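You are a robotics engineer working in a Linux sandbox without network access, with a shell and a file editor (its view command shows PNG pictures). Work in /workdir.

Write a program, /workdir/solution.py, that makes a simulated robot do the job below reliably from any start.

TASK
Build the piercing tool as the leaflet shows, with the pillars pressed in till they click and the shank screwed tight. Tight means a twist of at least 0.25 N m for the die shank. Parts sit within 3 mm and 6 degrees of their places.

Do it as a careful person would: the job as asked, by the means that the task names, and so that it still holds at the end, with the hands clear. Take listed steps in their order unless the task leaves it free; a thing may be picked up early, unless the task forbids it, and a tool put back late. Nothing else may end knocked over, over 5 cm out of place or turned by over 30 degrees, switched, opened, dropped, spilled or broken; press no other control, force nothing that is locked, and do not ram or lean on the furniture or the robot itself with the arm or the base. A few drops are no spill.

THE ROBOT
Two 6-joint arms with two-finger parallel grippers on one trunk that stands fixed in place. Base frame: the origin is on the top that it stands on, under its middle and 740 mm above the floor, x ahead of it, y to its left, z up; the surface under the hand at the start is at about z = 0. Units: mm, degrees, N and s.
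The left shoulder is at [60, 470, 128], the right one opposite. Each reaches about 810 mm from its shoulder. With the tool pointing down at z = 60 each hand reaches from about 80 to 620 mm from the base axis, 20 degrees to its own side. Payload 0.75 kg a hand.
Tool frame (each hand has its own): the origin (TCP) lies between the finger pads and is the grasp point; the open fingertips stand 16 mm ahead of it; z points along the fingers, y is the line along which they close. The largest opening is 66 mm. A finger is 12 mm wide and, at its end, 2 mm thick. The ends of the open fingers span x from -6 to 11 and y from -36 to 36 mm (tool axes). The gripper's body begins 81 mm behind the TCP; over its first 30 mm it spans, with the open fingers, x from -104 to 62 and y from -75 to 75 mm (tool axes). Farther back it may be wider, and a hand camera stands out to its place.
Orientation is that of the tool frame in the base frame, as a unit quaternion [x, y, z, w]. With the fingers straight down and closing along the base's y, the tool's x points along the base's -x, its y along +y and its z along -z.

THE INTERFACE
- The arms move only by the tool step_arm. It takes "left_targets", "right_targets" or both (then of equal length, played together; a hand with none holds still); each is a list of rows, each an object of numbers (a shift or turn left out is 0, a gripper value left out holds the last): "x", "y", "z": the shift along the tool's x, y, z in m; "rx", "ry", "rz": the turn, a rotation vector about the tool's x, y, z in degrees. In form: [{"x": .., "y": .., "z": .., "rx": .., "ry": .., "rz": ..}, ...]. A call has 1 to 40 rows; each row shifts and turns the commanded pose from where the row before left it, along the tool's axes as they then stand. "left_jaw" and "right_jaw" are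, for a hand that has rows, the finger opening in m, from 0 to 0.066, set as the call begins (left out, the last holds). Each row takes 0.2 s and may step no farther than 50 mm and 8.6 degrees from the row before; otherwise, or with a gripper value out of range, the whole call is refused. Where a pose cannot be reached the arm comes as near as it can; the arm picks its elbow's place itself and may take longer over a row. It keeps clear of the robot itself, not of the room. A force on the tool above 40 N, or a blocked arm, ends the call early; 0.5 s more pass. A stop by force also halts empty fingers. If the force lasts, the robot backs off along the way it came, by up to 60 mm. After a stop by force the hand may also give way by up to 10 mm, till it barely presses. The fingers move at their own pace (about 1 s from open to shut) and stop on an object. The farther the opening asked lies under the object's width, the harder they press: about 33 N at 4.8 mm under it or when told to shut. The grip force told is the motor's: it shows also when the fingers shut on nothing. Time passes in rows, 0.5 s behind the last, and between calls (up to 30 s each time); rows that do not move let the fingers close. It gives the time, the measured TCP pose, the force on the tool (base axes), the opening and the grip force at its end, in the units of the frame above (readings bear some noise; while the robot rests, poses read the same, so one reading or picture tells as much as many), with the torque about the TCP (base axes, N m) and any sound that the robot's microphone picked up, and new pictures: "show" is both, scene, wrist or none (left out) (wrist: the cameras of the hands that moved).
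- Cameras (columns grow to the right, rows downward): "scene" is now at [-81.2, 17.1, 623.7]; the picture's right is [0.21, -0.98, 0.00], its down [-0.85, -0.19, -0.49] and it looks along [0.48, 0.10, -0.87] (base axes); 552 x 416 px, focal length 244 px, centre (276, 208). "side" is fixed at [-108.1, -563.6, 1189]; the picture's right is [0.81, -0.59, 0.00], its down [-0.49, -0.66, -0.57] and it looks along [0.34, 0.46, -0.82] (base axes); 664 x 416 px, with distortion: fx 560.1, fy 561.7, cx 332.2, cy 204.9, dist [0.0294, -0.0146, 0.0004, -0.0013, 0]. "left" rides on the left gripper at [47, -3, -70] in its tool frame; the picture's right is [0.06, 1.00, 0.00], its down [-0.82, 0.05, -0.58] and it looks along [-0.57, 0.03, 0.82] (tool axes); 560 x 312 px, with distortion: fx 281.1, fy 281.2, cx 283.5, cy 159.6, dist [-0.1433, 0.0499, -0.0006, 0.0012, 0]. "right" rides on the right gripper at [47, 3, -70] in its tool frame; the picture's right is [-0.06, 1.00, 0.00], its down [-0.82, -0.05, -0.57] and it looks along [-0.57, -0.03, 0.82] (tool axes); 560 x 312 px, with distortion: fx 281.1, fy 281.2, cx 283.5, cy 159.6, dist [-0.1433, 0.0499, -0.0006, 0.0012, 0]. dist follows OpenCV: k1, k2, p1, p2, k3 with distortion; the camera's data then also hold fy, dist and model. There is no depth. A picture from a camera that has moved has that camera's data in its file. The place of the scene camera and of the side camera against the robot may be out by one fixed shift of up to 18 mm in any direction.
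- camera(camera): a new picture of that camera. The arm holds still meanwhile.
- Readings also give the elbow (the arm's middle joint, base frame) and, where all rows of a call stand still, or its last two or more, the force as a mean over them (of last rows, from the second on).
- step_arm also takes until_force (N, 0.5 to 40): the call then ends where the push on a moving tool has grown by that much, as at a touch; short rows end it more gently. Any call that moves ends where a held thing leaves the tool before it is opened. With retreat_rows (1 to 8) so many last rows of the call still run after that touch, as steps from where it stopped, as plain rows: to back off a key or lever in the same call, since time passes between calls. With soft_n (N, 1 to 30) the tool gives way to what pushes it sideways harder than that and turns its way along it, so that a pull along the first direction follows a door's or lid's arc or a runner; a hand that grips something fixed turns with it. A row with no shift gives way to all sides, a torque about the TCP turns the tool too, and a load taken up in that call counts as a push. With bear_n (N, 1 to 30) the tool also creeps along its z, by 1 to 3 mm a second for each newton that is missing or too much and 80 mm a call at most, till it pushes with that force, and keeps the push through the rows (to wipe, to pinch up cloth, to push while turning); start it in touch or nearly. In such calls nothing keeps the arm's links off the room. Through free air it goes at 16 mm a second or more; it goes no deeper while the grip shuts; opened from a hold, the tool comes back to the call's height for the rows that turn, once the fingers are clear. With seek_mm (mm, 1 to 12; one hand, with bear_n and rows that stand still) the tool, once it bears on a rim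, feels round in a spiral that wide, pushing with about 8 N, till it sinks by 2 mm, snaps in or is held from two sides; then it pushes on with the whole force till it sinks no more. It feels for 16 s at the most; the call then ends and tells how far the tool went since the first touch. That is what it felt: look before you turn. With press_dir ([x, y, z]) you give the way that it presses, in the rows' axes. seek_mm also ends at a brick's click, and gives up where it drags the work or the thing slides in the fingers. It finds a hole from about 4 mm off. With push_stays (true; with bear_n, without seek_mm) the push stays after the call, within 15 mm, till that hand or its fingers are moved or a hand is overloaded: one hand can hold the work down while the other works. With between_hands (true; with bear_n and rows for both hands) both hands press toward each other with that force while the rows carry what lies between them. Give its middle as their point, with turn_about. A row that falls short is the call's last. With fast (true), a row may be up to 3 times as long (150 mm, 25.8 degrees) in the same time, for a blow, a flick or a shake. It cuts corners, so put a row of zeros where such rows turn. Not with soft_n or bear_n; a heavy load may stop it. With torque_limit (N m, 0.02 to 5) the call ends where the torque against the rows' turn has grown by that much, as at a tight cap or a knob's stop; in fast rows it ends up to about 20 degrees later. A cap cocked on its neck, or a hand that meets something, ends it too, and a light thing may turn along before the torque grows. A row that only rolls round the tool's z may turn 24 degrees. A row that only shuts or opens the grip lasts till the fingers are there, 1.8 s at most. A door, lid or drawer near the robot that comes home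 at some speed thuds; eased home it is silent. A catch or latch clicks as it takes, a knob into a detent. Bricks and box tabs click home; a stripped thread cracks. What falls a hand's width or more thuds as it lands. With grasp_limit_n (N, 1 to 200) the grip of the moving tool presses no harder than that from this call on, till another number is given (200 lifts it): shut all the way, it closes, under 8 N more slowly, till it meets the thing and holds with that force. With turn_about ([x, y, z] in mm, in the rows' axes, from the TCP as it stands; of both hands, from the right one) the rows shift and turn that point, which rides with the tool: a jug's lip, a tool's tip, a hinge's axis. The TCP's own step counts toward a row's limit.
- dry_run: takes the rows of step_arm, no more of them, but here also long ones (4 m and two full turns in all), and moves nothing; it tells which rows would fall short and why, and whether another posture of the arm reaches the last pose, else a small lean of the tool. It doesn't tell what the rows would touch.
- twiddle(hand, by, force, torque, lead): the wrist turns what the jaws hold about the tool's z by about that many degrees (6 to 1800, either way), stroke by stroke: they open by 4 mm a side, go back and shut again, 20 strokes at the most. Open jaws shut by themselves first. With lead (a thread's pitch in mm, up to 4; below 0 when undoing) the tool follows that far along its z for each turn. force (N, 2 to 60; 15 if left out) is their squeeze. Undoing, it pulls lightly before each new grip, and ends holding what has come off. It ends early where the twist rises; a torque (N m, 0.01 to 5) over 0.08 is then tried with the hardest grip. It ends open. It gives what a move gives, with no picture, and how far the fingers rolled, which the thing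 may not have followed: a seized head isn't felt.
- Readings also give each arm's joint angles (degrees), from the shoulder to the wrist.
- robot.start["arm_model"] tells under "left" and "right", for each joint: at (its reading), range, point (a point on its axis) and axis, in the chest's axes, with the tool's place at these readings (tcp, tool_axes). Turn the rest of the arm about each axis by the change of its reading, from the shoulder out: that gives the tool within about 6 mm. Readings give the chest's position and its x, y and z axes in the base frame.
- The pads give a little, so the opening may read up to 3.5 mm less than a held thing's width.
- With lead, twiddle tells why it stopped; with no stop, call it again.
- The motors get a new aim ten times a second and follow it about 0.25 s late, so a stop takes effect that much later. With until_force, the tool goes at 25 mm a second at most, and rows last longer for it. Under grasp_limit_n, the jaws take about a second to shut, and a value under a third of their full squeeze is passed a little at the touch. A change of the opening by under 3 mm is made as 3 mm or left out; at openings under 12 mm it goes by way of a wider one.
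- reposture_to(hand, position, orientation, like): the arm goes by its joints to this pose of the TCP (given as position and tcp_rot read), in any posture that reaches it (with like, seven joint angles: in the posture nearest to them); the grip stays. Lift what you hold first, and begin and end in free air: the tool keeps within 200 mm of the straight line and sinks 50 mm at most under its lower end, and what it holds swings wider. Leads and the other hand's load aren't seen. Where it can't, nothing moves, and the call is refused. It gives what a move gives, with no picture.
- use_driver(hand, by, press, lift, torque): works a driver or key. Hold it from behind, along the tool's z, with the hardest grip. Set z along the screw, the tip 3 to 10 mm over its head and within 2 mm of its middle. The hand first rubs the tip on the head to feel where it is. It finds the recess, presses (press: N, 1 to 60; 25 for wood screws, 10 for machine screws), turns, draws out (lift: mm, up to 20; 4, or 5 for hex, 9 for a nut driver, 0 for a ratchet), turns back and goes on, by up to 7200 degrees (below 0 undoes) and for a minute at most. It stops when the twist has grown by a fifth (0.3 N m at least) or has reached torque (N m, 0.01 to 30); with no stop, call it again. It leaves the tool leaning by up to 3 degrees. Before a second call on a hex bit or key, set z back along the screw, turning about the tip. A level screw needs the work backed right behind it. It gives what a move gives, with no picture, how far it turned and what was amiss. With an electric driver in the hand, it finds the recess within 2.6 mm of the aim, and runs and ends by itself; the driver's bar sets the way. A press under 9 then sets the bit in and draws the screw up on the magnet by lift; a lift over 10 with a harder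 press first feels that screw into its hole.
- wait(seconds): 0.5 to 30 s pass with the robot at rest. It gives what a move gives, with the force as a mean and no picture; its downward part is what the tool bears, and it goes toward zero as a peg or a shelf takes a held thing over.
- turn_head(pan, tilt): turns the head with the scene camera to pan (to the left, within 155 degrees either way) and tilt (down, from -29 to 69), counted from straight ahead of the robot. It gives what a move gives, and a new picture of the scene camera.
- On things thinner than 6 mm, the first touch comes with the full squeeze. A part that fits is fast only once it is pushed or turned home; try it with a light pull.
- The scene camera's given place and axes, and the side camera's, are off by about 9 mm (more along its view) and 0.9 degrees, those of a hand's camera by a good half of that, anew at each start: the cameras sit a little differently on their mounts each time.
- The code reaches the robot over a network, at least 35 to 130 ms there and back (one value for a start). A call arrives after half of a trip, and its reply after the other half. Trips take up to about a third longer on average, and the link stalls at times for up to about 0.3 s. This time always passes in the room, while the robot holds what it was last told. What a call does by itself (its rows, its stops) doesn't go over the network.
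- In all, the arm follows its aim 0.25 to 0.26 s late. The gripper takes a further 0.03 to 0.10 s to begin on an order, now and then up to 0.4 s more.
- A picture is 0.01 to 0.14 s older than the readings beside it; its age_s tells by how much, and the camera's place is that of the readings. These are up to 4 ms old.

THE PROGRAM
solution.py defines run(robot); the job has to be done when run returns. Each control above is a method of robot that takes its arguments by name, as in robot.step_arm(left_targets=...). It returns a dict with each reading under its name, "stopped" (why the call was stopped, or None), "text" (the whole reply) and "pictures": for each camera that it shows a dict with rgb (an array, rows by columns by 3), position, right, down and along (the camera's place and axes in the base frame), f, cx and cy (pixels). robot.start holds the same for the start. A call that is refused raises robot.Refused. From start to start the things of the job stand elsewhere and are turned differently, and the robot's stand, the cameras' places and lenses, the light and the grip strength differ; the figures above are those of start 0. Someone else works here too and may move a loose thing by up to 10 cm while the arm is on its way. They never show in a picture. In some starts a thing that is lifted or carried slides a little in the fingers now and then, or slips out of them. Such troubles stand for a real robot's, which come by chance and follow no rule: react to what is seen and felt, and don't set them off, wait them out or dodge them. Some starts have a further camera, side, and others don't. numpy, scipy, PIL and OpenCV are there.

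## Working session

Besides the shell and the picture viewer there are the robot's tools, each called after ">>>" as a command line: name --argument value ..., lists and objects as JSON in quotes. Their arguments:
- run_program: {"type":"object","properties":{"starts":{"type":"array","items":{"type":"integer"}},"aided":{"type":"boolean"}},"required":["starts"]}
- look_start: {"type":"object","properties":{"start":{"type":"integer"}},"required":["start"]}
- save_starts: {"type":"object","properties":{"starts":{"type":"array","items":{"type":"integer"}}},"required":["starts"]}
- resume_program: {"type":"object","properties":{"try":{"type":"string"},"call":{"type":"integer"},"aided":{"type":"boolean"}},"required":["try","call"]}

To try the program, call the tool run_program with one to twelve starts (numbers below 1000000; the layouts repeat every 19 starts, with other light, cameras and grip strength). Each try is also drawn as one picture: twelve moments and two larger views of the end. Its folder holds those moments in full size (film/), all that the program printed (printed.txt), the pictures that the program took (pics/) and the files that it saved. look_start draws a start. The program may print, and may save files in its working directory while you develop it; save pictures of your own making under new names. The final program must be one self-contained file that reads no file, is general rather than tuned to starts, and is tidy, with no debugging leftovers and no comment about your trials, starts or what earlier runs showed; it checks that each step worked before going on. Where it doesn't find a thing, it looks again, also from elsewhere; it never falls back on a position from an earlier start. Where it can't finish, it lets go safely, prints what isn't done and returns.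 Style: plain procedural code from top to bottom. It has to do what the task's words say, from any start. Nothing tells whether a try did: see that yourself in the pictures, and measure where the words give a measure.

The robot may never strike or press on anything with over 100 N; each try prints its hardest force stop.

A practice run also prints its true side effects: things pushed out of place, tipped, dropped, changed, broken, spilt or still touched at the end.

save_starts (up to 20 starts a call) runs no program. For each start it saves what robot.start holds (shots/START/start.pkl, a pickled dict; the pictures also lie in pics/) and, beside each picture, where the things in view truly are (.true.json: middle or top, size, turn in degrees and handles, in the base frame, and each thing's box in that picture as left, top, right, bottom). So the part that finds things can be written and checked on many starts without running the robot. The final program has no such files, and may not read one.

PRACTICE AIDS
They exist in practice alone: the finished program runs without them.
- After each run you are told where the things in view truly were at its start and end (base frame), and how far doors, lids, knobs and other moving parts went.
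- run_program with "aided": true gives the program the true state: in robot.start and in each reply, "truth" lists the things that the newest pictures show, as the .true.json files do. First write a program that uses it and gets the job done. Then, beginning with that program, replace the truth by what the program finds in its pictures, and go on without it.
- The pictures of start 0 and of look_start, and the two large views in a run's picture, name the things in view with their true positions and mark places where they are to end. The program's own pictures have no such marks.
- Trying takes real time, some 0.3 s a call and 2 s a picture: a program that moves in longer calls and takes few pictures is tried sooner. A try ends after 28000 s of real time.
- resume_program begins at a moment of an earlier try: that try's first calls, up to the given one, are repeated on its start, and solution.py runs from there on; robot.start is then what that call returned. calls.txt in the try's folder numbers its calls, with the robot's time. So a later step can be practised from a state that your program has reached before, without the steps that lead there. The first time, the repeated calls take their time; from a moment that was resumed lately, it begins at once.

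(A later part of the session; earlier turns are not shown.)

```bash
cd /workdir; sed -n 1,175p src/a_base.py; cat dev/mont.py | head -30
```

```text
"""Builds the piercing tool with two soft, loosely calibrated arms.

Every hand picture is matched against edge models of the parts. One Kalman
filter turns these matches into the parts' poses and the arms' own errors.
Lengths are in mm and angles in degrees; poses are 4 x 4 matrices.
"""
import cv2
import numpy as np
from scipy import ndimage
from scipy.spatial.transform import Rotation

X, Y, Z = 0, 1, 2
BOTH = (1, -1)


class Record:
    """A plain bundle of named values."""

    def __init__(self, **values):
        self.__dict__.update(values)


class Trouble(Exception):
    """A step did not work out."""


world = Record()


# ---------------------------------------------------------------- poses

def shift(x=0.0, y=0.0, z=0.0):
    pose = np.zeros(np.broadcast(x, y, z).shape + (4, 4)) + np.eye(4)
    pose[..., X, 3], pose[..., Y, 3], pose[..., Z, 3] = x, y, z
    return pose


def about(axis, degrees):
    angle = np.radians(degrees)
    i, j = (axis + 1) % 3, (axis + 2) % 3
    pose = np.zeros(np.shape(angle) + (4, 4)) + np.eye(4)
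    pose[..., i, i] = pose[..., j, j] = np.cos(angle)
    pose[..., j, i], pose[..., i, j] = np.sin(angle), -np.sin(angle)
    return pose


def twist(step):
    """The pose for a shift followed by a rotation vector."""
    pose = shift(*step[:3])
    pose[:3, :3] = cv2.Rodrigues(np.radians(np.array(step[3:], float)))[0]
    return pose


def between(a, b):
    """The twist, in the axes of pose a, that leads to pose b."""
    pose = inverse(a) @ b
    return np.r_[pose[:3, 3], Rotation.from_matrix(pose[:3, :3]).as_rotvec(degrees=True)]


def inverse(pose):
    return np.linalg.inv(pose)


def carry(pose, points):
    return np.asarray(points) @ np.swapaxes(pose[..., :3, :3], -1, -2) + pose[..., None, :3, 3]


def adjoint(pose):
    """Restates a small twist of a frame in the axes in which `pose` gives it."""
    turn, place = pose[:3, :3], pose[:3, 3]
    lever = np.radians(np.cross(place, turn.T).T)
    return np.block([[turn, lever], [np.zeros((3, 3)), turn]])


def upright(pose):
    return shift(*pose[:3, 3]) @ about(Z, heading(pose))


def length(vectors):
    return np.linalg.norm(vectors, axis=-1)


def heading(pose):
    return np.degrees(np.arctan2(pose[..., Y, X], pose[..., X, X]))


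def lean(pose):
    return np.degrees(np.arccos(np.clip(pose[..., Z, Z], -1, 1)))


# ---------------------------------------------------------------- the parts

def slab(half_x, half_y, low, high, corner=0.0):
    return Record(round=False, half=np.array([half_x, half_y]),
                  low=low, high=high, corner=corner)


def rod(radius, low, high, top_bevel=0.0, foot_bevel=0.0):
    return Record(round=True, radius=radius, low=low, high=high,
                  top_bevel=top_bevel, foot_bevel=foot_bevel)


def pair(x, y, radius, z):
    return [(side * x, side * y, radius, z) for side in BOTH]


def kind(solids, holes, hue, width=0.0, tips=0.0, mass=0.0, swing=0, end=(0, 0)):
    """The fingers grip `width` and end `tips` above the foot.

    Where the part binds, it is freed by a twist by `swing` or by a push at either `end`.
    From above it shows as a patch of size `patch` (a radius or two half sides) round `middle`.
    """
    shape = Record(solids=solids, holes=holes, hue=np.array(hue, np.float32), width=width, tips=tips,
                   mass=mass, swing=swing, end=np.array(end), frame=np.eye(4), lying=False,
                   round=solids[0].round, height=max(solid.high for solid in solids),
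                   radius=max(s.radius if s.round else length(s.half) for s in solids))
    shape.patch = np.array([0.8 * shape.radius]) if shape.round else solids[0].half
    shape.middle = np.array([0, 0, 0.6 * shape.height if shape.round else solids[0].high])
    return shape


def on_its_side(shape, neck, width, slant=0.0, rights=0.0, marks=()):
    """A round part as it lies: its head toward x, and its `neck`, where it is gripped, over the origin.

    Stood up again, it `rights` itself from a lean of so many degrees. `marks` tell its ends apart.
    """
    frame = about(Y, 90 + slant) @ shift(z=-neck)
    rims = carry(frame, [(side * solid.radius, 0, z) for solid in shape.solids for side in BOTH
                         for z in (solid.low + solid.foot_bevel, solid.high - solid.top_bevel)])
    axis = -rims[:, Z].min()
    return Record(**{**vars(shape), **dict(
        frame=shift(z=axis) @ frame, lying=True, round=False, width=width, tips=max(1.5, axis - 6),
        height=axis + rims[:, Z].max(), radius=length(rims).max(), rights=rights, holes=[*shape.holes, *marks],
        patch=np.array([shape.height, width]) / 2, middle=np.array([shape.height / 2 - neck, 0, axis]))})


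def bore(radius, height):
    return [(0, 0, radius, height), (0, 0, radius, 0)]


# Hues are log(red / green) and log(blue / green), counted from the table's.
STEEL, DULL, WOOD, BLUE = (-0.11, 0.21), (-0.09, 0.17), (0.11, -0.09), (-0.33, 0.54)
GREEN, BRONZE, GOLD = (-0.4, -0.16), (0.2, -0.44), (0.11, -0.47)

KINDS = {
    'shoe': kind([slab(92, 42, 0, 24, 8)], pair(64, 0, 9.3, 24) + pair(32, 12, 5.3, 24), STEEL),
    'rack': kind([slab(68, 42, 0, 22, 4)],
                 [(x, side * 23, radius, 22) for side in BOTH
                  for x, radius in ((0, 6.0), (48, 10.0), (-48, 4.7))], WOOD),
    'dowel': kind([rod(5, 0, 50, 1.2, 1.2)], [], DULL, 10, 29, 0.03, 45),
    'block': kind([slab(42, 25, 0, 16, 3)], pair(15, 0, 8.4, 16) + pair(32, 12, 5.5, 16),
                  STEEL, 50, 3, 0.45, end=(30, -8)),
    'button': kind([rod(8, 0, 22, 1.3, 1.3)], bore(4.3, 22), DULL, 16, 15.5, 0.03, 45),
    'bridge': kind([slab(42, 25, 8, 16.5, 3)],
                   pair(15, 0, 4.6, 16.5) + pair(32, 12, 5.4, 16.5), BLUE, 50, 3, 0.25, end=(30, -8)),
    'pillar': kind([rod(9, 0, 100, 2.9, 1.5)], [], DULL, 18, 42, 0.2, 15),
    'spring': kind([rod(15.2, 0, 40)], bore(9.5, 40), GREEN, 30, 16, 0.04, 15),
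    'bush': kind([rod(16, 0, 4.2), rod(12.3, 4.2, 23, 1.2)], bore(9.4, 23), BRONZE, 25, 7, 0.05, 15),
    'plate': kind([slab(83, 25, 0, 12, 5), rod(5, 12, 34, 1)],
                  pair(64, 0, 13.1, 12) + pair(15, 0, 4.45, 12), STEEL, 50, 2, 0.5, end=(38, 0)),
    'punch': kind([rod(3.9, 0, 30), rod(6.4, 30, 38)], [], GOLD, 13, 31, 0.02, 15),
    'shank': kind([rod(22.5, 0, 8), rod(13, 8, 42, 2)], [], STEEL, 45, 1.5, 0.2),
}
FALLEN = {
    'dowel': on_its_side(KINDS['dowel'], 32, 10),
    'button': on_its_side(KINDS['button'], 14, 16, rights=8),
    'pillar': on_its_side(KINDS['pillar'], 54, 18, marks=2 * [(0, 0, 9, 19.5)]),
    'spring': on_its_side(KINDS['spring'], 24, 30, rights=10),
    'bush': on_its_side(KINDS['bush'], 15, 25, slant=11.5, rights=22),
    'punch': on_its_side(KINDS['punch'], 34, 13, slant=-4.8),
    'shank': on_its_side(KINDS['shank'], 27, 26, slant=17.5, rights=30),
}
PARTS = (['shoe', 'rack', 'plate', 'block', 'bridge', 'shank']
         + 2 * ['spring'] + 2 * ['bush'] + 2 * ['button'] + 2 * ['punch'] + 2 * ['pillar'] + 2 * ['dowel'])

import sys, cv2, numpy as np, glob
# usage: mont.py RUN out cols crop(x0,y0,x1,y1|all) n...
run, out, cols, crop = sys.argv[1:5]; cols = int(cols)
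ims = []
for n in sys.argv[5:]:
    im = cv2.imread('/workdir/runs/%s/o%04d.jpg' % (run, int(n)))
    if crop != 'all':
        x0, y0, x1, y1 = map(int, crop.split(',')); im = im[y0:y1, x0:x1].copy()
        s = 1400 / cols / im.shape[1]; im = cv2.resize(im, None, fx=s, fy=s, interpolation=cv2.INTER_CUBIC)
        cv2.putText(im, n, (5, 20), 0, 0.7, (0, 255, 255), 2)
    ims.append(im)
while len(ims) % cols: ims.append(0 * ims[0])
cv2.imwrite('/workdir/v/%s.png' % out, np.vstack([np.hstack(ims[i:i + cols]) for i in range(0, len(ims), cols)]))
```

```bash
cd /workdir; for r in runs/03[012]_*; do echo -n "$(basename $r): "; grep -E '^seat plate|plate does not' $r/log.txt | sed -E 's/seat plate \[[^ ]+ [^ ]+ ([0-9.]+) *\].*tilt ([0-9]+\/[0-9.]+).*/\1(\2)/; s/TROUBLE.*/T/' | tr '\n' ' '; echo; done
```

```text
030_start147: 75.96(4/4.3) 69.56(0/0.3) 
030_start148: 69.4(0/0.5) 
030_start149: 69.48(0/0.3) 
030_start150: 75.78(5/4.4) 69.31(0/0.5) 
030_start151: 82.52(1/0.6) 77.43(3/3.4) 71.36(2/1.8) 69.68(0/0.5) 
030_start152: 69.29(0/0.4) 
030_start153: 75.44(5/4.3) 69.45(0/0.2) 
030_start154: 
030_start155: 76.02(5/4.8) 69.55(0/0.6) 
030_start156: 69.44(0/0.5) 
030_start157: 75.5(4/4.2) 69.46(0/0.3) 
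030_start158: 82.61(1/0.3) 78.(2/1.9) 73.18(2/2.3) 69.47(0/0.0) 
031_start159: 82.25(0/0.8) 78.03(3/3.0) 73.2(3/2.8) 69.53(1/0.4) 
031_start160: 71.24(2/1.2) 69.63(0/0.5) 
031_start161: 83.47(2/2.2) 83.22(5/4.2) 80.29(13/12.1) 72.85(6/6.0) 69.84(0/0.4) 
031_start162: 69.53(0/0.4) 
031_start163: 83.31(0/0.6) 74.06(5/4.0) 70.7(3/2.3) 69.84(2/1.7) 69.89(2/1.1) 
031_start164: 76.63(5/4.5) 69.34(0/0.4) 
031_start165: 76.12(5/4.6) 69.14(0/0.3) 
031_start166: 74.06(3/3.1) 69.6(0/0.4) 
031_start167: 75.28(2/1.7) 71.34(1/1.3) 69.54(0/0.2) 
031_start168: 75.58(4/4.2) 69.64(0/0.5) 
031_start169: 74.49(3/3.3) 69.48(0/0.5) 
031_start170: 82.2(1/0.3) 78.22(5/4.4) 72.73(4/4.6) 69.82(0/0.8) 
032_start171: 81.87(0/0.5) 78.82(1/1.3) 74.76(2/2.0) 70.47(1/1.0) 69.19(0/0.3) 
032_start172: 75.77(5/4.5) 69.57(0/0.1) 
032_start173: 75.82(5/4.5) 69.77(0/0.4) 
032_start174: 76.37(5/4.6) 69.55(0/0.3) 
032_start175: 69.35(0/0.5) 
032_start176: 84.74(1/0.7) 83.71(2/1.7) 83.85(2/1.9) 83.86(2/2.0) T 83.42(2/2.2) 83.24(2/2.2) 71.34(1/1.2) 69.69(0/0.3) 
032_start177: 75.47(4/4.0) 69.36(0/0.2) 
032_start178: 75.78(5/4.7) 68.94(0/0.2) 
032_start179: 76.02(5/4.5) 69.66(0/0.5) 
032_start180: 82.56(1/1.0) 78.68(6/5.1) 76.46(5/4.5) 73.43(5/4.1) 70.48(4/3.0) 70.43(3/2.7) 69.5(0/0.2) 
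032_start181: 69.39(0/0.5) 
032_start182: 82.79(3/2.5) 77.98(10/9.3) 78.08(10/9.7) 77.99(10/9.7) T 77.42(4/3.5) 70.81(1/1.2) 69.45(1/0.4) 
```

```bash
cd /workdir; sed -n 175,401p src/a_base.py; cat src/b_see.py
```

```text
# ---------------------------------------------------------------- the arms

UPPER_ARM, FOREARM, HAND = 305.85, 300.0, 199.7
GRIP_POINT = np.array([3.5, 0, 11])
LOWEST = np.array([-170, -85, 15, -100, 15, -168])
HIGHEST = np.array([170, 78, 150, 100, 120, 168])
STIFFNESS = np.array([43, 265, 227, 10.4, 37, 10.4])   # N m per radian
# Balls round the arm's base and the head's post, as seen from a shoulder, that a palm may not enter.
GUARDS = [((0, 0, -86), 157), ((-63, 470, -128), 113), ((-63, -470, -128), 113)]

# An arm's errors: joint zeros, mounting, tool, a part that varies from place
# to place, sag under its own weight, and the lengths of its two long links.
ZERO, BASE, TOOL, LOCAL, FLEX, LINK = (slice(*ends) for ends in (
    (0, 6), (6, 12), (12, 18), (18, 24), (24, 27), (27, 29)))
ARM_DOUBT = np.array([1.2, 1.2, 1.2, 3, 1.5, 1.5] + [4] * 3 + [0.5] * 3 + [0.8] * 3 + [0.3] * 3
                     + [0.6] * 3 + [0.15, 0.15, 0.4] + [0.6, 2, 2] + [2, 2])


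def forward(angles, links=(0, 0)):
    """The hand's pose from the shoulder. Elbow angles count from straight."""
    waist, shoulder, elbow, roll, pitch, spin = np.moveaxis(angles, -1, 0)
    return (about(Z, waist) @ about(Y, shoulder) @ shift(z=UPPER_ARM + links[0])
            @ about(Y, elbow) @ shift(z=FOREARM + links[1])
            @ about(Z, roll) @ about(Y, pitch) @ about(Z, spin) @ shift(z=HAND))


def backward(pose, links=(0, 0)):
    """Joint angles for a pose from the shoulder; too far off, the elbow is straight."""
    upper, fore = UPPER_ARM + links[0], FOREARM + links[1]
    x, y, z = np.moveaxis(pose[..., :3, 3] - HAND * pose[..., :3, Z], -1, 0)
    elbow = np.arccos(np.clip((x * x + y * y + z * z - upper ** 2 - fore ** 2)
                              / (2 * upper * fore), -1, 1))
    shoulder = (np.arctan2(np.hypot(x, y), z)
                - np.arctan2(fore * np.sin(elbow), upper + fore * np.cos(elbow)))
    waist = np.arctan2(y, x)
    wrist = about(Y, -np.degrees(shoulder + elbow)) @ about(Z, -np.degrees(waist)) @ pose
    return np.degrees(np.stack([waist, shoulder, elbow,
                                np.arctan2(wrist[..., Y, Z], wrist[..., X, Z]),
                                np.arccos(np.clip(wrist[..., Z, Z], -1, 1)),
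                                np.arctan2(wrist[..., Z, Y], -wrist[..., Z, X])], -1))


def weights(angles, load=0.0):
    """The weight of the arm and its load as a moment on each joint, in kg m."""
    _, shoulder, elbow, roll, pitch, _ = np.radians(np.moveaxis(angles, -1, 0))
    fore = shoulder + elbow
    hand = (0.072 + 0.21 * load) * (np.sin(fore) * np.cos(pitch)
                                    + np.cos(fore) * np.sin(pitch) * np.cos(roll))
    on_elbow = (0.375 + 0.3 * load) * np.sin(fore) + hand
    on_shoulder = (0.667 + 0.306 * load) * np.sin(shoulder) + on_elbow
    none = 0 * hand
    return np.stack([none, on_shoulder, on_elbow, none, hand, none], -1)


def sag(errors, angles, load):
    flex = np.zeros(6)
    flex[[1, 2, 4]] = errors[FLEX]
    return errors[ZERO] + flex * weights(angles, load)


def hand_pose(arm, angles=None, errors=None):
    """Where the hand truly is at these readings of the motors."""
    angles = arm.angles if angles is None else angles
    errors = arm.errors if errors is None else errors
    true = angles
    for _ in range(3):
        true = angles + sag(errors, true, arm.load)
    return (arm.shoulder @ twist(errors[BASE]) @ forward(true, errors[LINK])
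            @ twist(errors[TOOL] + errors[LOCAL]))


def angles_for(arm, poses):
    """The readings of the motors at which the hand truly has these poses."""
    errors = arm.errors
    true = backward(inverse(arm.shoulder @ twist(errors[BASE])) @ poses
                    @ inverse(twist(errors[TOOL] + errors[LOCAL])), errors[LINK])
    return true - sag(errors, true, arm.load)


def guard_room(angles):
    """How far the palm is from where the robot would hold it back."""
    palm = carry(forward(angles), [(0, 30, -55), (0, -30, -55)])
    return np.min([length(palm - centre).min(-1) - radius for centre, radius in GUARDS], 0)


def within_reach(angles, spare=0.0):
    return ((angles > LOWEST + spare) & (angles < HIGHEST - spare)).all(-1) & (guard_room(angles) > spare)


# ---------------------------------------------------------------- the filter

def set_up(robot):
    world.robot = robot
    world.random = np.random.default_rng(0)
    world.arms, world.parts, world.sounds, world.room, world.mishaps = [], [], [], None, 0
    world.failures = (Trouble, robot.Refused)
    size = len(ARM_DOUBT)
    for number, name in enumerate(('left', 'right')):
        world.arms.append(Record(
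            name=name, side=BOTH[number], shoulder=shift(60, 470 * BOTH[number], 128),
            slot=np.arange(size) + number * size, errors=np.zeros(size), last_look=None,
            table_hue=None, held=None, width=0.0, load=0.0, play=np.zeros((6, 2)),
            play_doubt=np.tile(np.diag([0.06, 0.01]), (6, 1, 1))))
    for number, name in enumerate(PARTS):
        world.parts.append(Record(
            name=name, kind=KINDS[name], slot=np.arange(6) + 2 * size + 6 * number,
            pose=None, on=None, place=None, fit=None, misses=0, last_seen=None))
    world.shoe, world.rack = world.parts[:2]
    world.doubt = np.diag(np.r_[ARM_DOUBT, ARM_DOUBT, np.ones(6 * len(PARTS))] ** 2)
    for name, x in (('dowel', 0), ('pillar', 48)):
        for part, side in zip(named(name), BOTH):
            put(part, world.rack, shift(x, side * 23, 6), [0.6, 0.6, 0.2, 1, 1, 0.1])
    take_in(robot.start)
    for arm in world.arms:
        reading = arm.shoulder @ forward(arm.angles)
        arm.camera = inverse(reading) @ camera_pose(robot.start['pictures'][arm.name])


def take_in(reply):
    world.reply = reply
    world.sounds += reply.get('heard', '').replace(',', ' ').split()
    for arm in world.arms:
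        pose = shift(*reply[arm.name + '_position'])
        pose[:3, :3] = Rotation.from_quat(reply[arm.name + '_tcp_rot']).as_matrix()
        arm.angles = backward(inverse(arm.shoulder) @ pose)
        arm.opening = reply[arm.name + '_grip_width']
        arm.torque = np.array(reply[arm.name + '_moment'])


def pose_of(thing):
    """The pose of a part or a hand in the base frame; None stands for the table."""
    if thing is None:
        return np.eye(4)
    return hand_pose(thing) if thing in world.arms else pose_of(thing.on) @ thing.pose


def slope_of(thing):
    """How the filter's state moves a part or a hand, as a twist in its own axes."""
    slope = np.zeros((6, len(world.doubt)))
    if thing in world.arms:
        pose = hand_pose(thing)
        for index, step in zip(thing.slot, 0.01 * np.eye(len(thing.slot))):
            slope[:, index] = between(pose, hand_pose(thing, errors=thing.errors + step)) / 0.01
    elif thing is not None:
        slope = adjoint(inverse(thing.pose)) @ slope_of(thing.on)
        slope[:, thing.slot] += np.eye(6)
    return slope


def is_known(thing):
    return thing not in world.parts or thing.pose is not None and is_known(thing.on)


def placed_parts():
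    return [part for part in world.parts if is_known(part)]


def named(name):
    return [part for part in world.parts if part.name == name]


def on_tool(thing):
    return thing is world.shoe or thing in world.parts and on_tool(thing.on)


def put(part, on, pose, doubt):
    """Forgets what was known of a part and gives it a new pose on its carrier."""
    part.on, part.pose, part.misses = on, pose, 0
    world.doubt[part.slot] = world.doubt[:, part.slot] = 0
    loosen(part, doubt)


def loosen(part, doubt):
    world.doubt[part.slot, part.slot] += np.square(doubt)


def lay(part, pose, doubt):
    """Notes that a part rests on the table."""
    turn = 0.1 if part.kind.round else 3 * doubt if part.kind.lying else doubt
    put(part, None, shift(*pose[:2, 3]) @ about(Z, heading(pose)), [doubt, doubt, 0.05, 0.03, 0.03, turn])


def slip_spread(part, pivot, slide):
    """The covariance of a held part that turns between the pads and slides down along them."""
    turns = (adjoint(inverse(part.pose) @ shift(*GRIP_POINT))
             * [slide / 4, 0.05, slide / 4, pivot / 6, pivot, pivot / 6])
    return turns @ turns.T + np.diag([0, 0, slide ** 2, 0, 0, 0])


def may_have_slipped(part, pivot, slide):
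    world.doubt[np.ix_(part.slot, part.slot)] += slip_spread(part, pivot, slide)


def hand_over(part, carrier):
    """From now on the part moves with another carrier; it stays where it is."""
    pose = inverse(pose_of(carrier)) @ pose_of(part)
    change = np.eye(len(world.doubt))
    change[part.slot] = slope_of(part) - adjoint(inverse(pose)) @ slope_of(carrier)
    world.doubt = change @ world.doubt @ change.T
    part.on, part.pose = carrier, pose


def learn(slope, before, found, after):
    """Takes in that a twist with covariance `before` was `found` with covariance `after`."""
    gain = np.linalg.solve(before, slope @ world.doubt).T
    step = gain @ found
    world.doubt -= gain @ (before - after) @ gain.T
    world.doubt = (world.doubt + world.doubt.T) / 2
    for arm in world.arms:
        arm.errors = arm.errors + step[arm.slot]
    for part in placed_parts():
        part.pose = part.pose @ twist(step[part.slot])


def forget_local_error(arm):
    """An arm's local error fades with the way that it has gone."""
    if arm.last_look is not None:
        way = length((arm.angles - arm.last_look) / [25, 25, 40, 50, 50, 90])
        keep, slot = np.exp(-way), arm.slot[LOCAL]
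        arm.errors[LOCAL] *= keep
        world.doubt[slot] *= keep
        world.doubt[:, slot] *= keep
        world.doubt[slot, slot] += (1 - keep ** 2) * ARM_DOUBT[LOCAL] ** 2
    arm.last_look = arm.angles


# ---------------------------------------------------------------- edges in pictures

def camera_pose(picture):
    pose = shift(*picture['position'])
    axes = np.array([picture['right'], picture['down'], picture['along']]).T
    pose[:3, :3] = Rotation.from_matrix(axes).as_matrix()
    return pose


def make_view(picture):
    image = cv2.GaussianBlur(picture['rgb'].astype(np.float32), (0, 0), 0.6) + 12
    return Record(image=image, free=np.ones(image.shape[:2], np.uint8), ridges=None,
                  focus=np.array([picture['f'], picture.get('fy', picture['f'])]),
                  centre=np.array([picture['cx'], picture['cy']]),
                  lens=np.array(picture.get('dist', np.zeros(5))))


def project(view, points):
    """Pixels of points that are given in the camera's axes."""
    depth = np.maximum(points[..., Z], 5)
    x, y = points[..., X] / depth, points[..., Y] / depth
    k1, k2, p1, p2, _ = view.lens
    r = np.minimum(x * x + y * y, 3)
    bend = 1 + r * (k1 + k2 * r)
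    return np.stack([x * bend + 2 * p1 * x * y + p2 * (r + 2 * x * x),
                     y * bend + 2 * p2 * x * y + p1 * (r + 2 * y * y)], -1) * view.focus + view.centre


def sample(image, pixels):
    pixels = pixels.astype(np.float32)
    return cv2.remap(image, pixels[..., 0], pixels[..., 1], cv2.INTER_LINEAR,
                     borderMode=cv2.BORDER_REPLICATE)


def in_sight(view, pixels):
    size = np.array(view.free.shape[::-1])
    at = np.clip(pixels, 0, size - 1).round().astype(int)
    return ((pixels > 3) & (pixels < size - 4)).all(-1) & (view.free[at[..., 1], at[..., 0]] > 0)


def ring(x, y, radius, z, count=24):
    """Points of an edge, each with its direction."""
    angle = (np.arange(count) + 0.5) * 2 * np.pi / count
    cos, sin, none = np.cos(angle), np.sin(angle), np.zeros(count)
    return np.c_[x + radius * cos, y + radius * sin, z + none, -sin, cos, none]


def line(a, b):
    a, way = np.array(a, float), np.subtract(b, a)
    count = int(np.clip(2 * np.sqrt(length(way)), 4, 22))
    steps = (np.arange(count)[:, None] + 0.5) / count
    return np.c_[a + steps * way, np.tile(way / length(way), (count, 1))]


def edges_of(shape, eye):
    """The edges of a part, and its outline as seen from `eye`."""
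    eye = carry(inverse(shape.frame), [eye])[0]
    edges = [ring(*hole) for hole in shape.holes]
    for solid in shape.solids:
        if solid.round:
            top, foot = solid.high - solid.top_bevel, solid.low + solid.foot_bevel
            edges += [ring(0, 0, solid.radius, top), ring(0, 0, solid.radius, foot)]
            if solid.top_bevel:
                edges.append(ring(0, 0, solid.radius - solid.top_bevel, solid.high))
            spread = np.arccos(min(1, solid.radius / length(eye[:2])))
            for side in BOTH:
                angle = np.arctan2(eye[Y], eye[X]) + side * spread
                x, y = solid.radius * np.cos(angle), solid.radius * np.sin(angle)
                edges.append(line((x, y, foot), (x, y, top)))
        else:
            (x, y), corner = solid.half, solid.corner
            for z in (solid.low, solid.high):
                for side in BOTH:
                    edges += [line((corner - x, side * y, z), (x - corner, side * y, z)),
                              line((side * x, corner - y, z), (side * x, y - corner, z))]
    edges = np.vstack(edges)
    return np.c_[carry(shape.frame, edges[:, :3]), edges[:, 3:] @ shape.frame[:3, :3].T]


def hidden_by(shape, points, eye, grow):
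    """Whether the part lies between the eye and each point (both in its axes)."""
    rays = (eye - points) @ shape.frame[:3, :3]
    points = (points - shape.frame[:3, 3]) @ shape.frame[:3, :3]
    rays[abs(rays) < 1e-9] = 1e-9
    hidden = np.zeros(len(points), bool)
    for solid in shape.solids:
        if solid.round:
            bounds = [(Z, solid.low + 0.8 * solid.foot_bevel, solid.high - 0.8 * solid.top_bevel)]
        else:
            bounds = [(Z, solid.low, solid.high)] + [(a, -solid.half[a], solid.half[a]) for a in (X, Y)]
        enter, leave = 0.0, 1.0
        for axis, low, high in bounds:
            ends = (np.array([[low - grow], [high + grow]]) - points[:, axis]) / rays[:, axis]
            enter, leave = np.maximum(enter, ends.min(0)), np.minimum(leave, ends.max(0))
        hit = enter < leave
        if solid.round:
            at, way = points[:, :2], rays[:, :2]
            nearest = np.clip(-(at * way).sum(1) / (way * way).sum(1), enter, leave)
            hit &= length(at + nearest[:, None] * way) < solid.radius + grow
        hidden |= hit
    return hidden


def visible_edges(view, shape, pose, others):
    """Edge points that the camera sees. Poses are in the camera's axes."""
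    eye = inverse(pose)[:3, 3]
    edges = edges_of(shape, eye)
    edges = edges[~hidden_by(shape, edges[:, :3], eye, -0.25)]
    points = carry(pose, edges[:, :3])
    seen = (points[:, Z] > 20) & in_sight(view, project(view, points))
    for other, other_pose in others:
        if seen.any():
            into = inverse(other_pose)
            seen[seen] = ~hidden_by(other, carry(into, points[seen]), into[:3, 3], -0.1)
    return edges[seen]


def in_picture(view, edges, pose):
    """Pixels and normals of edge points, and how a twist of the pose moves them."""
    points = edges[:, :3]
    nudges = ([points, points + 0.01 * edges[:, 3:]] + [points + 0.01 * axis for axis in np.eye(3)]
              + [points + np.radians(0.01) * np.cross(axis, points) for axis in np.eye(3)])
    pixels = project(view, carry(pose, np.array(nudges)))
    moves = (pixels[1:] - pixels[0]) / 0.01
    normals = moves[0][:, ::-1] * [1, -1] / (length(moves[0])[:, None] + 1e-9)
    return pixels[0], normals, moves[1:]


def contrast(change):
    """The strength of a change in colour; a change of hue counts more than one of light."""
    grey = change.mean(-1)
    return np.sqrt(grey ** 2 + 6 * np.square(change - grey[..., None]).mean(-1))


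def nearest_edges(view, pixels, normals, blur):
    """How far along each normal the picture has an edge, and how clear it is."""
    reach = np.ceil(2.5 * blur) + 1
    steps = np.arange(-reach, reach + 0.1, 0.5)
    colours = sample(view.image, pixels[:, None] + steps[:, None] * normals[:, None])
    middle = len(steps) // 2
    light = colours[:, middle - 4:middle + 5].mean(1)[:, None]
    ridge = contrast((colours[:, 2:] - colours[:, :-2]) / light)
    before, here, after, steps = ridge[:, :-2], ridge[:, 1:-1], ridge[:, 2:], steps[2:-2]
    score = ((here >= after) & (here > before)) * np.minimum(here, 0.12)
    score = score * np.exp(-0.5 * (steps / (1.3 * blur)) ** 2)
    best = np.arange(len(pixels)), score.argmax(1)
    bend = np.minimum(before[best] - 2 * here[best] + after[best], -1e-9)
    offsets = steps[best[1]] + 0.25 * np.clip((before[best] - after[best]) / bend, -1, 1)
    return offsets, (score[best] > 0) * np.clip((here[best] - 0.012) / 0.06, 0, 1)


def ridges_of(view):
    """Maps of edge strength, one for each of eight directions."""
    if view.ridges is None:
        light = np.log(view.image)
        across, down = (cv2.Sobel(light, cv2.CV_32F, *order) / 8 for order in ((1, 0), (0, 1)))
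        maps = [contrast(across * np.float32(np.cos(a)) + down * np.float32(np.sin(a)))
                for a in np.arange(8) * np.pi / 8]
        view.ridges = np.array([cv2.GaussianBlur(np.minimum(m, 0.07) / 0.07 * view.free, (0, 0), 1.0)
                                for m in maps])
    return view.ridges


def rough_fit(view, edges, pose, doubt):
    """The best of a narrowing cloud of twists drawn from the covariance `doubt`."""
    pixels, normals, moves = in_picture(view, edges, pose)
    ridges = ridges_of(view)
    way = np.round(np.arctan2(normals[:, 1], normals[:, 0]) * 8 / np.pi).astype(int) % 8
    root = np.linalg.cholesky(doubt)
    cloud = np.zeros((1, 6))
    for spread, count in ((1.3, 2400), (0.35, 40), (0.12, 30), (0.04, 20)):
        cloud = np.repeat(cloud, count, 0)
        cloud += spread * world.random.standard_normal(cloud.shape)
        at = pixels + np.tensordot(cloud @ root.T, moves, 1)
        at = np.clip(at, 0, np.array(view.free.shape[::-1]) - 1).round().astype(int)
        score = ridges[way, at[..., 1], at[..., 0]].mean(1) - 0.003 * np.square(cloud).sum(1)
        cloud = cloud[np.argsort(-score)[:20]]
    return root @ cloud[0]


def fine_fit(view, edges, pose, doubt, step, blurs):
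    """Pulls the edges onto the picture's: the twist, its covariance and the share that fit."""
    prior = np.linalg.inv(doubt)
    for blur in blurs:
        pixels, normals, moves = in_picture(view, edges, pose @ twist(step))
        offsets, clear = nearest_edges(view, pixels, normals, blur)
        slope = (moves * normals).sum(-1).T
        change = np.zeros(6)
        for _ in range(4):
            miss = offsets - slope @ change
            weight = clear / (1 + (miss / (0.6 * blur)) ** 2) ** 2 / (0.9 * blur) ** 2
            known = slope.T @ (weight[:, None] * slope) + prior
            change = np.linalg.solve(known, slope.T @ (weight * offsets) - prior @ step)
        step = step + change
    return step, np.linalg.inv(known), float(np.mean(clear * (abs(miss) < 0.9)))


def fit_part(view, shape, pose, doubt, others):
    """Finds a part near its expected pose in the camera's axes; None if too little shows."""
    edges = visible_edges(view, shape, pose, others)
    if len(edges) < 16:
        return None
    moves = in_picture(view, edges, pose)[2]
    spread = np.sqrt(np.einsum('inp,ij,jnp->', moves, doubt, moves) / len(edges) / 2)
    step, blurs = np.zeros(6), (2, 1.5, 1, 1)
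    if spread > 1.5:
        step = rough_fit(view, edges, pose, doubt)
        step = fine_fit(view, edges, pose, doubt, step, (3, 2, 1.5) if spread > 6 else (1.5,))[0]
        edges, blurs = visible_edges(view, shape, pose @ twist(step), others), (1.5, 1, 1)
        if len(edges) < 16:
            return None
    step, after, share = fine_fit(view, edges, pose, doubt, step, blurs)
    return Record(step=step, after=after, share=share, count=len(edges), spread=spread,
                  surprise=np.sqrt(step @ np.linalg.solve(doubt, step)))


# ---------------------------------------------------------------- the hand cameras

# Corners of a finger, from its inner face: tip, far edge and outer edge.
TIP_NEAR, TIP_FAR, TIP_OUTER = (8.4, 0, 14.8), (-1.4, 0, 14.8), (8.4, 2.3, 14.8)
FAR_EDGE, OUTER_EDGE = (-14.25, 3.55, -21.2), (14.8, 15.2, -16.2)
MISSES = 3
FIT_NOISE = np.diag(np.square([0.12, 0.12, 0.2, 0.12, 0.12, 0.06]))


def on_finger(points, side, opening):
    return (np.array(points, float) + [0, opening / 2, 0]) * [1, side, 1]


def find_fingers(arm, picture):
    """Finds the camera's true place on the hand from the fingers' dark outline."""
    view = make_view(picture)
    outline = ((TIP_NEAR, TIP_FAR), (TIP_FAR, FAR_EDGE), (OUTER_EDGE, TIP_OUTER))
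    edges = np.vstack([line(*on_finger(ends, side, arm.opening)[::-side])
                       for side in BOTH for ends in outline])
    pose = inverse(arm.camera)
    normals = in_picture(view, edges, pose)[1]
    trials = np.mgrid[-12:12.1, -12:12.1, -24:24.1:1.5].reshape(3, -1).T
    pixels = project(view, carry(pose, edges[:, :3]) + trials[:, None])
    light = cv2.GaussianBlur(np.log(view.image.mean(2)), (0, 0), 2)
    rise = sample(light, pixels + 1.5 * normals) - sample(light, pixels - 1.5 * normals)
    pose = shift(*trials[np.clip(rise, -0.1, 0.5).mean(1).argmax()]) @ pose
    doubt = np.diag(np.square([5, 5, 5, 0.3, 0.3, 0.3]))
    return inverse(pose @ twist(fine_fit(view, edges, pose, doubt, np.zeros(6), (3, 2, 1.5, 1, 1))[0]))


def hand_view(arm, picture):
    """A hand camera's view, with the fingers masked out."""
    view = make_view(picture)
    outline = [(-23, 6, -45), FAR_EDGE, TIP_FAR, TIP_NEAR, TIP_OUTER, OUTER_EDGE,
               (14.8, 45, -16.2), (14.8, 110, -16.2), (-70, 160, -45), (-70, 6, -65)]
    for side in BOTH:
        pixels = project(view, carry(inverse(arm.camera), on_finger(outline, side, arm.opening)))
        cv2.fillPoly(view.free, [pixels.round().astype(np.int32)], 0)
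    view.free = cv2.erode(view.free, np.ones((5, 5), np.uint8))
    return view


def traced(view, things, width):
    """The pixels near the edges of these things."""
    mask = np.zeros_like(view.free)
    for shape, pose in things:
        edges = visible_edges(view, shape, pose, [])
        ends = project(view, carry(pose, edges[:, None, :3] + width / 2 * np.c_[[-1, 1]] * edges[:, None, 3:]))
        cv2.polylines(mask, list(ends.round().astype(np.int32)), False, 1, width)
    return mask


def support(view, shape, pose, others):
    """The share of a part's edges that show at all, and are not better put down to the others."""
    taken = traced(view, others, 3)
    pixels, normals, _ = in_picture(view, visible_edges(view, shape, pose, others), pose)
    offsets, clear = nearest_edges(view, pixels, normals, 1)
    columns, rows = pixels.round().astype(int).T
    return np.minimum(np.minimum(4 * clear, 1) * np.exp(-0.8 * offsets ** 2), 1 - 0.6 * taken[rows, columns]).mean()


def slipped_fit(view, part, pose, doubt, others):
    """A fit of the held part that allows for a slip, if it is plainly better than the one without."""
    for slide in (3, 0.3):
        wide = fit_part(view, part.kind, pose, doubt + slip_spread(part, 7, slide), others)
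        if wide is None or wide.step[Z] < 1:
            break
    if is_good(wide) and part.fit is not None and wide.share > part.fit.share:
        gain = np.subtract(*(support(view, part.kind, pose @ twist(fit.step), others) for fit in (wide, part.fit)))
        if gain > 0.03 and gain + wide.share - part.fit.share > 0.2:
            wide.slide = slide
            return wide
    return None


def notice_slide(arm, view):
    """Finds out whether the held part has slid a long way down between the fingers."""
    part, into = arm.held, inverse(hand_pose(arm) @ arm.camera)
    others = [(other.kind, into @ pose_of(other)) for other in placed_parts() if other is not part]
    doubt = world.doubt[np.ix_(part.slot, part.slot)] + FIT_NOISE
    room = part.kind.height - carry(inverse(part.pose), [GRIP_POINT])[0, Z]
    options = [(0.0, 0.0)]
    for start, spread in [(0, 0)] + [(start, slip_spread(part, 7, 3)) for start in np.arange(0, room + 4, 7)]:
        pose = into @ pose_of(part) @ shift(z=-start)
        fit = fit_part(view, part.kind, pose, doubt + spread, others)
        if fit is not None:
            score, slide = fit.share + support(view, part.kind, pose @ twist(fit.step), others), start - fit.step[Z]
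            options.append((score - 0.2, slide) if slide > 6 and is_good(fit) else (score * (slide <= 6), 0.0))
    slide = max(options)[1]
    if slide:
        log('SLID', part.name, slide, sorted(options)[::-1][:4])
        part.pose = part.pose @ shift(z=-slide)
        may_have_slipped(part, 7, 3)


def match(arm, view, parts):
    """Matches those of the parts that should be in view, and notes for each how well it fits."""
    hand_slope = None
    for part in sorted(parts, key=lambda p: (p is arm.held, -p.kind.radius)):
        if part is arm.held and not part.kind.lying:
            notice_slide(arm, view)
        into = inverse(hand_pose(arm) @ arm.camera)
        pose, part.fit = into @ pose_of(part), None
        if len(visible_edges(view, part.kind, pose, [])) < 16:
            continue
        hand_slope = slope_of(arm) if hand_slope is None else hand_slope
        others = [(other.kind, into @ pose_of(other)) for other in placed_parts() if other is not part]
        slope = slope_of(part) - adjoint(inverse(arm.camera @ pose)) @ hand_slope
        doubt = slope @ world.doubt @ slope.T + FIT_NOISE
        part.fit = fit_part(view, part.kind, pose, doubt, others)
        wide = part is arm.held and slipped_fit(view, part, pose, doubt, others)
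        if wide:
            may_have_slipped(part, 7, wide.slide)
            part.fit, doubt = wide, doubt + slip_spread(part, 7, wide.slide)
        if is_good(part.fit):
            learn(slope, doubt, part.fit.step, part.fit.after)


def study(arm, view):
    forget_local_error(arm)
    match(arm, view, placed_parts())
    for part in placed_parts():
        if is_good(part.fit):
            part.misses = 0
        elif part.fit is not None and length(pose_of(part)[:3, 3] - hand_pose(arm)[:3, 3]) < 250:
            part.misses += part.fit.share < 0.3


def is_good(fit):
    return fit is not None and fit.share > 0.42 and fit.surprise < 6


def look(arm):
    send(arm, [arm.aim], show='wrist')
    view = hand_view(arm, world.reply['pictures'][arm.name])
    study(arm, view)
    return view
```

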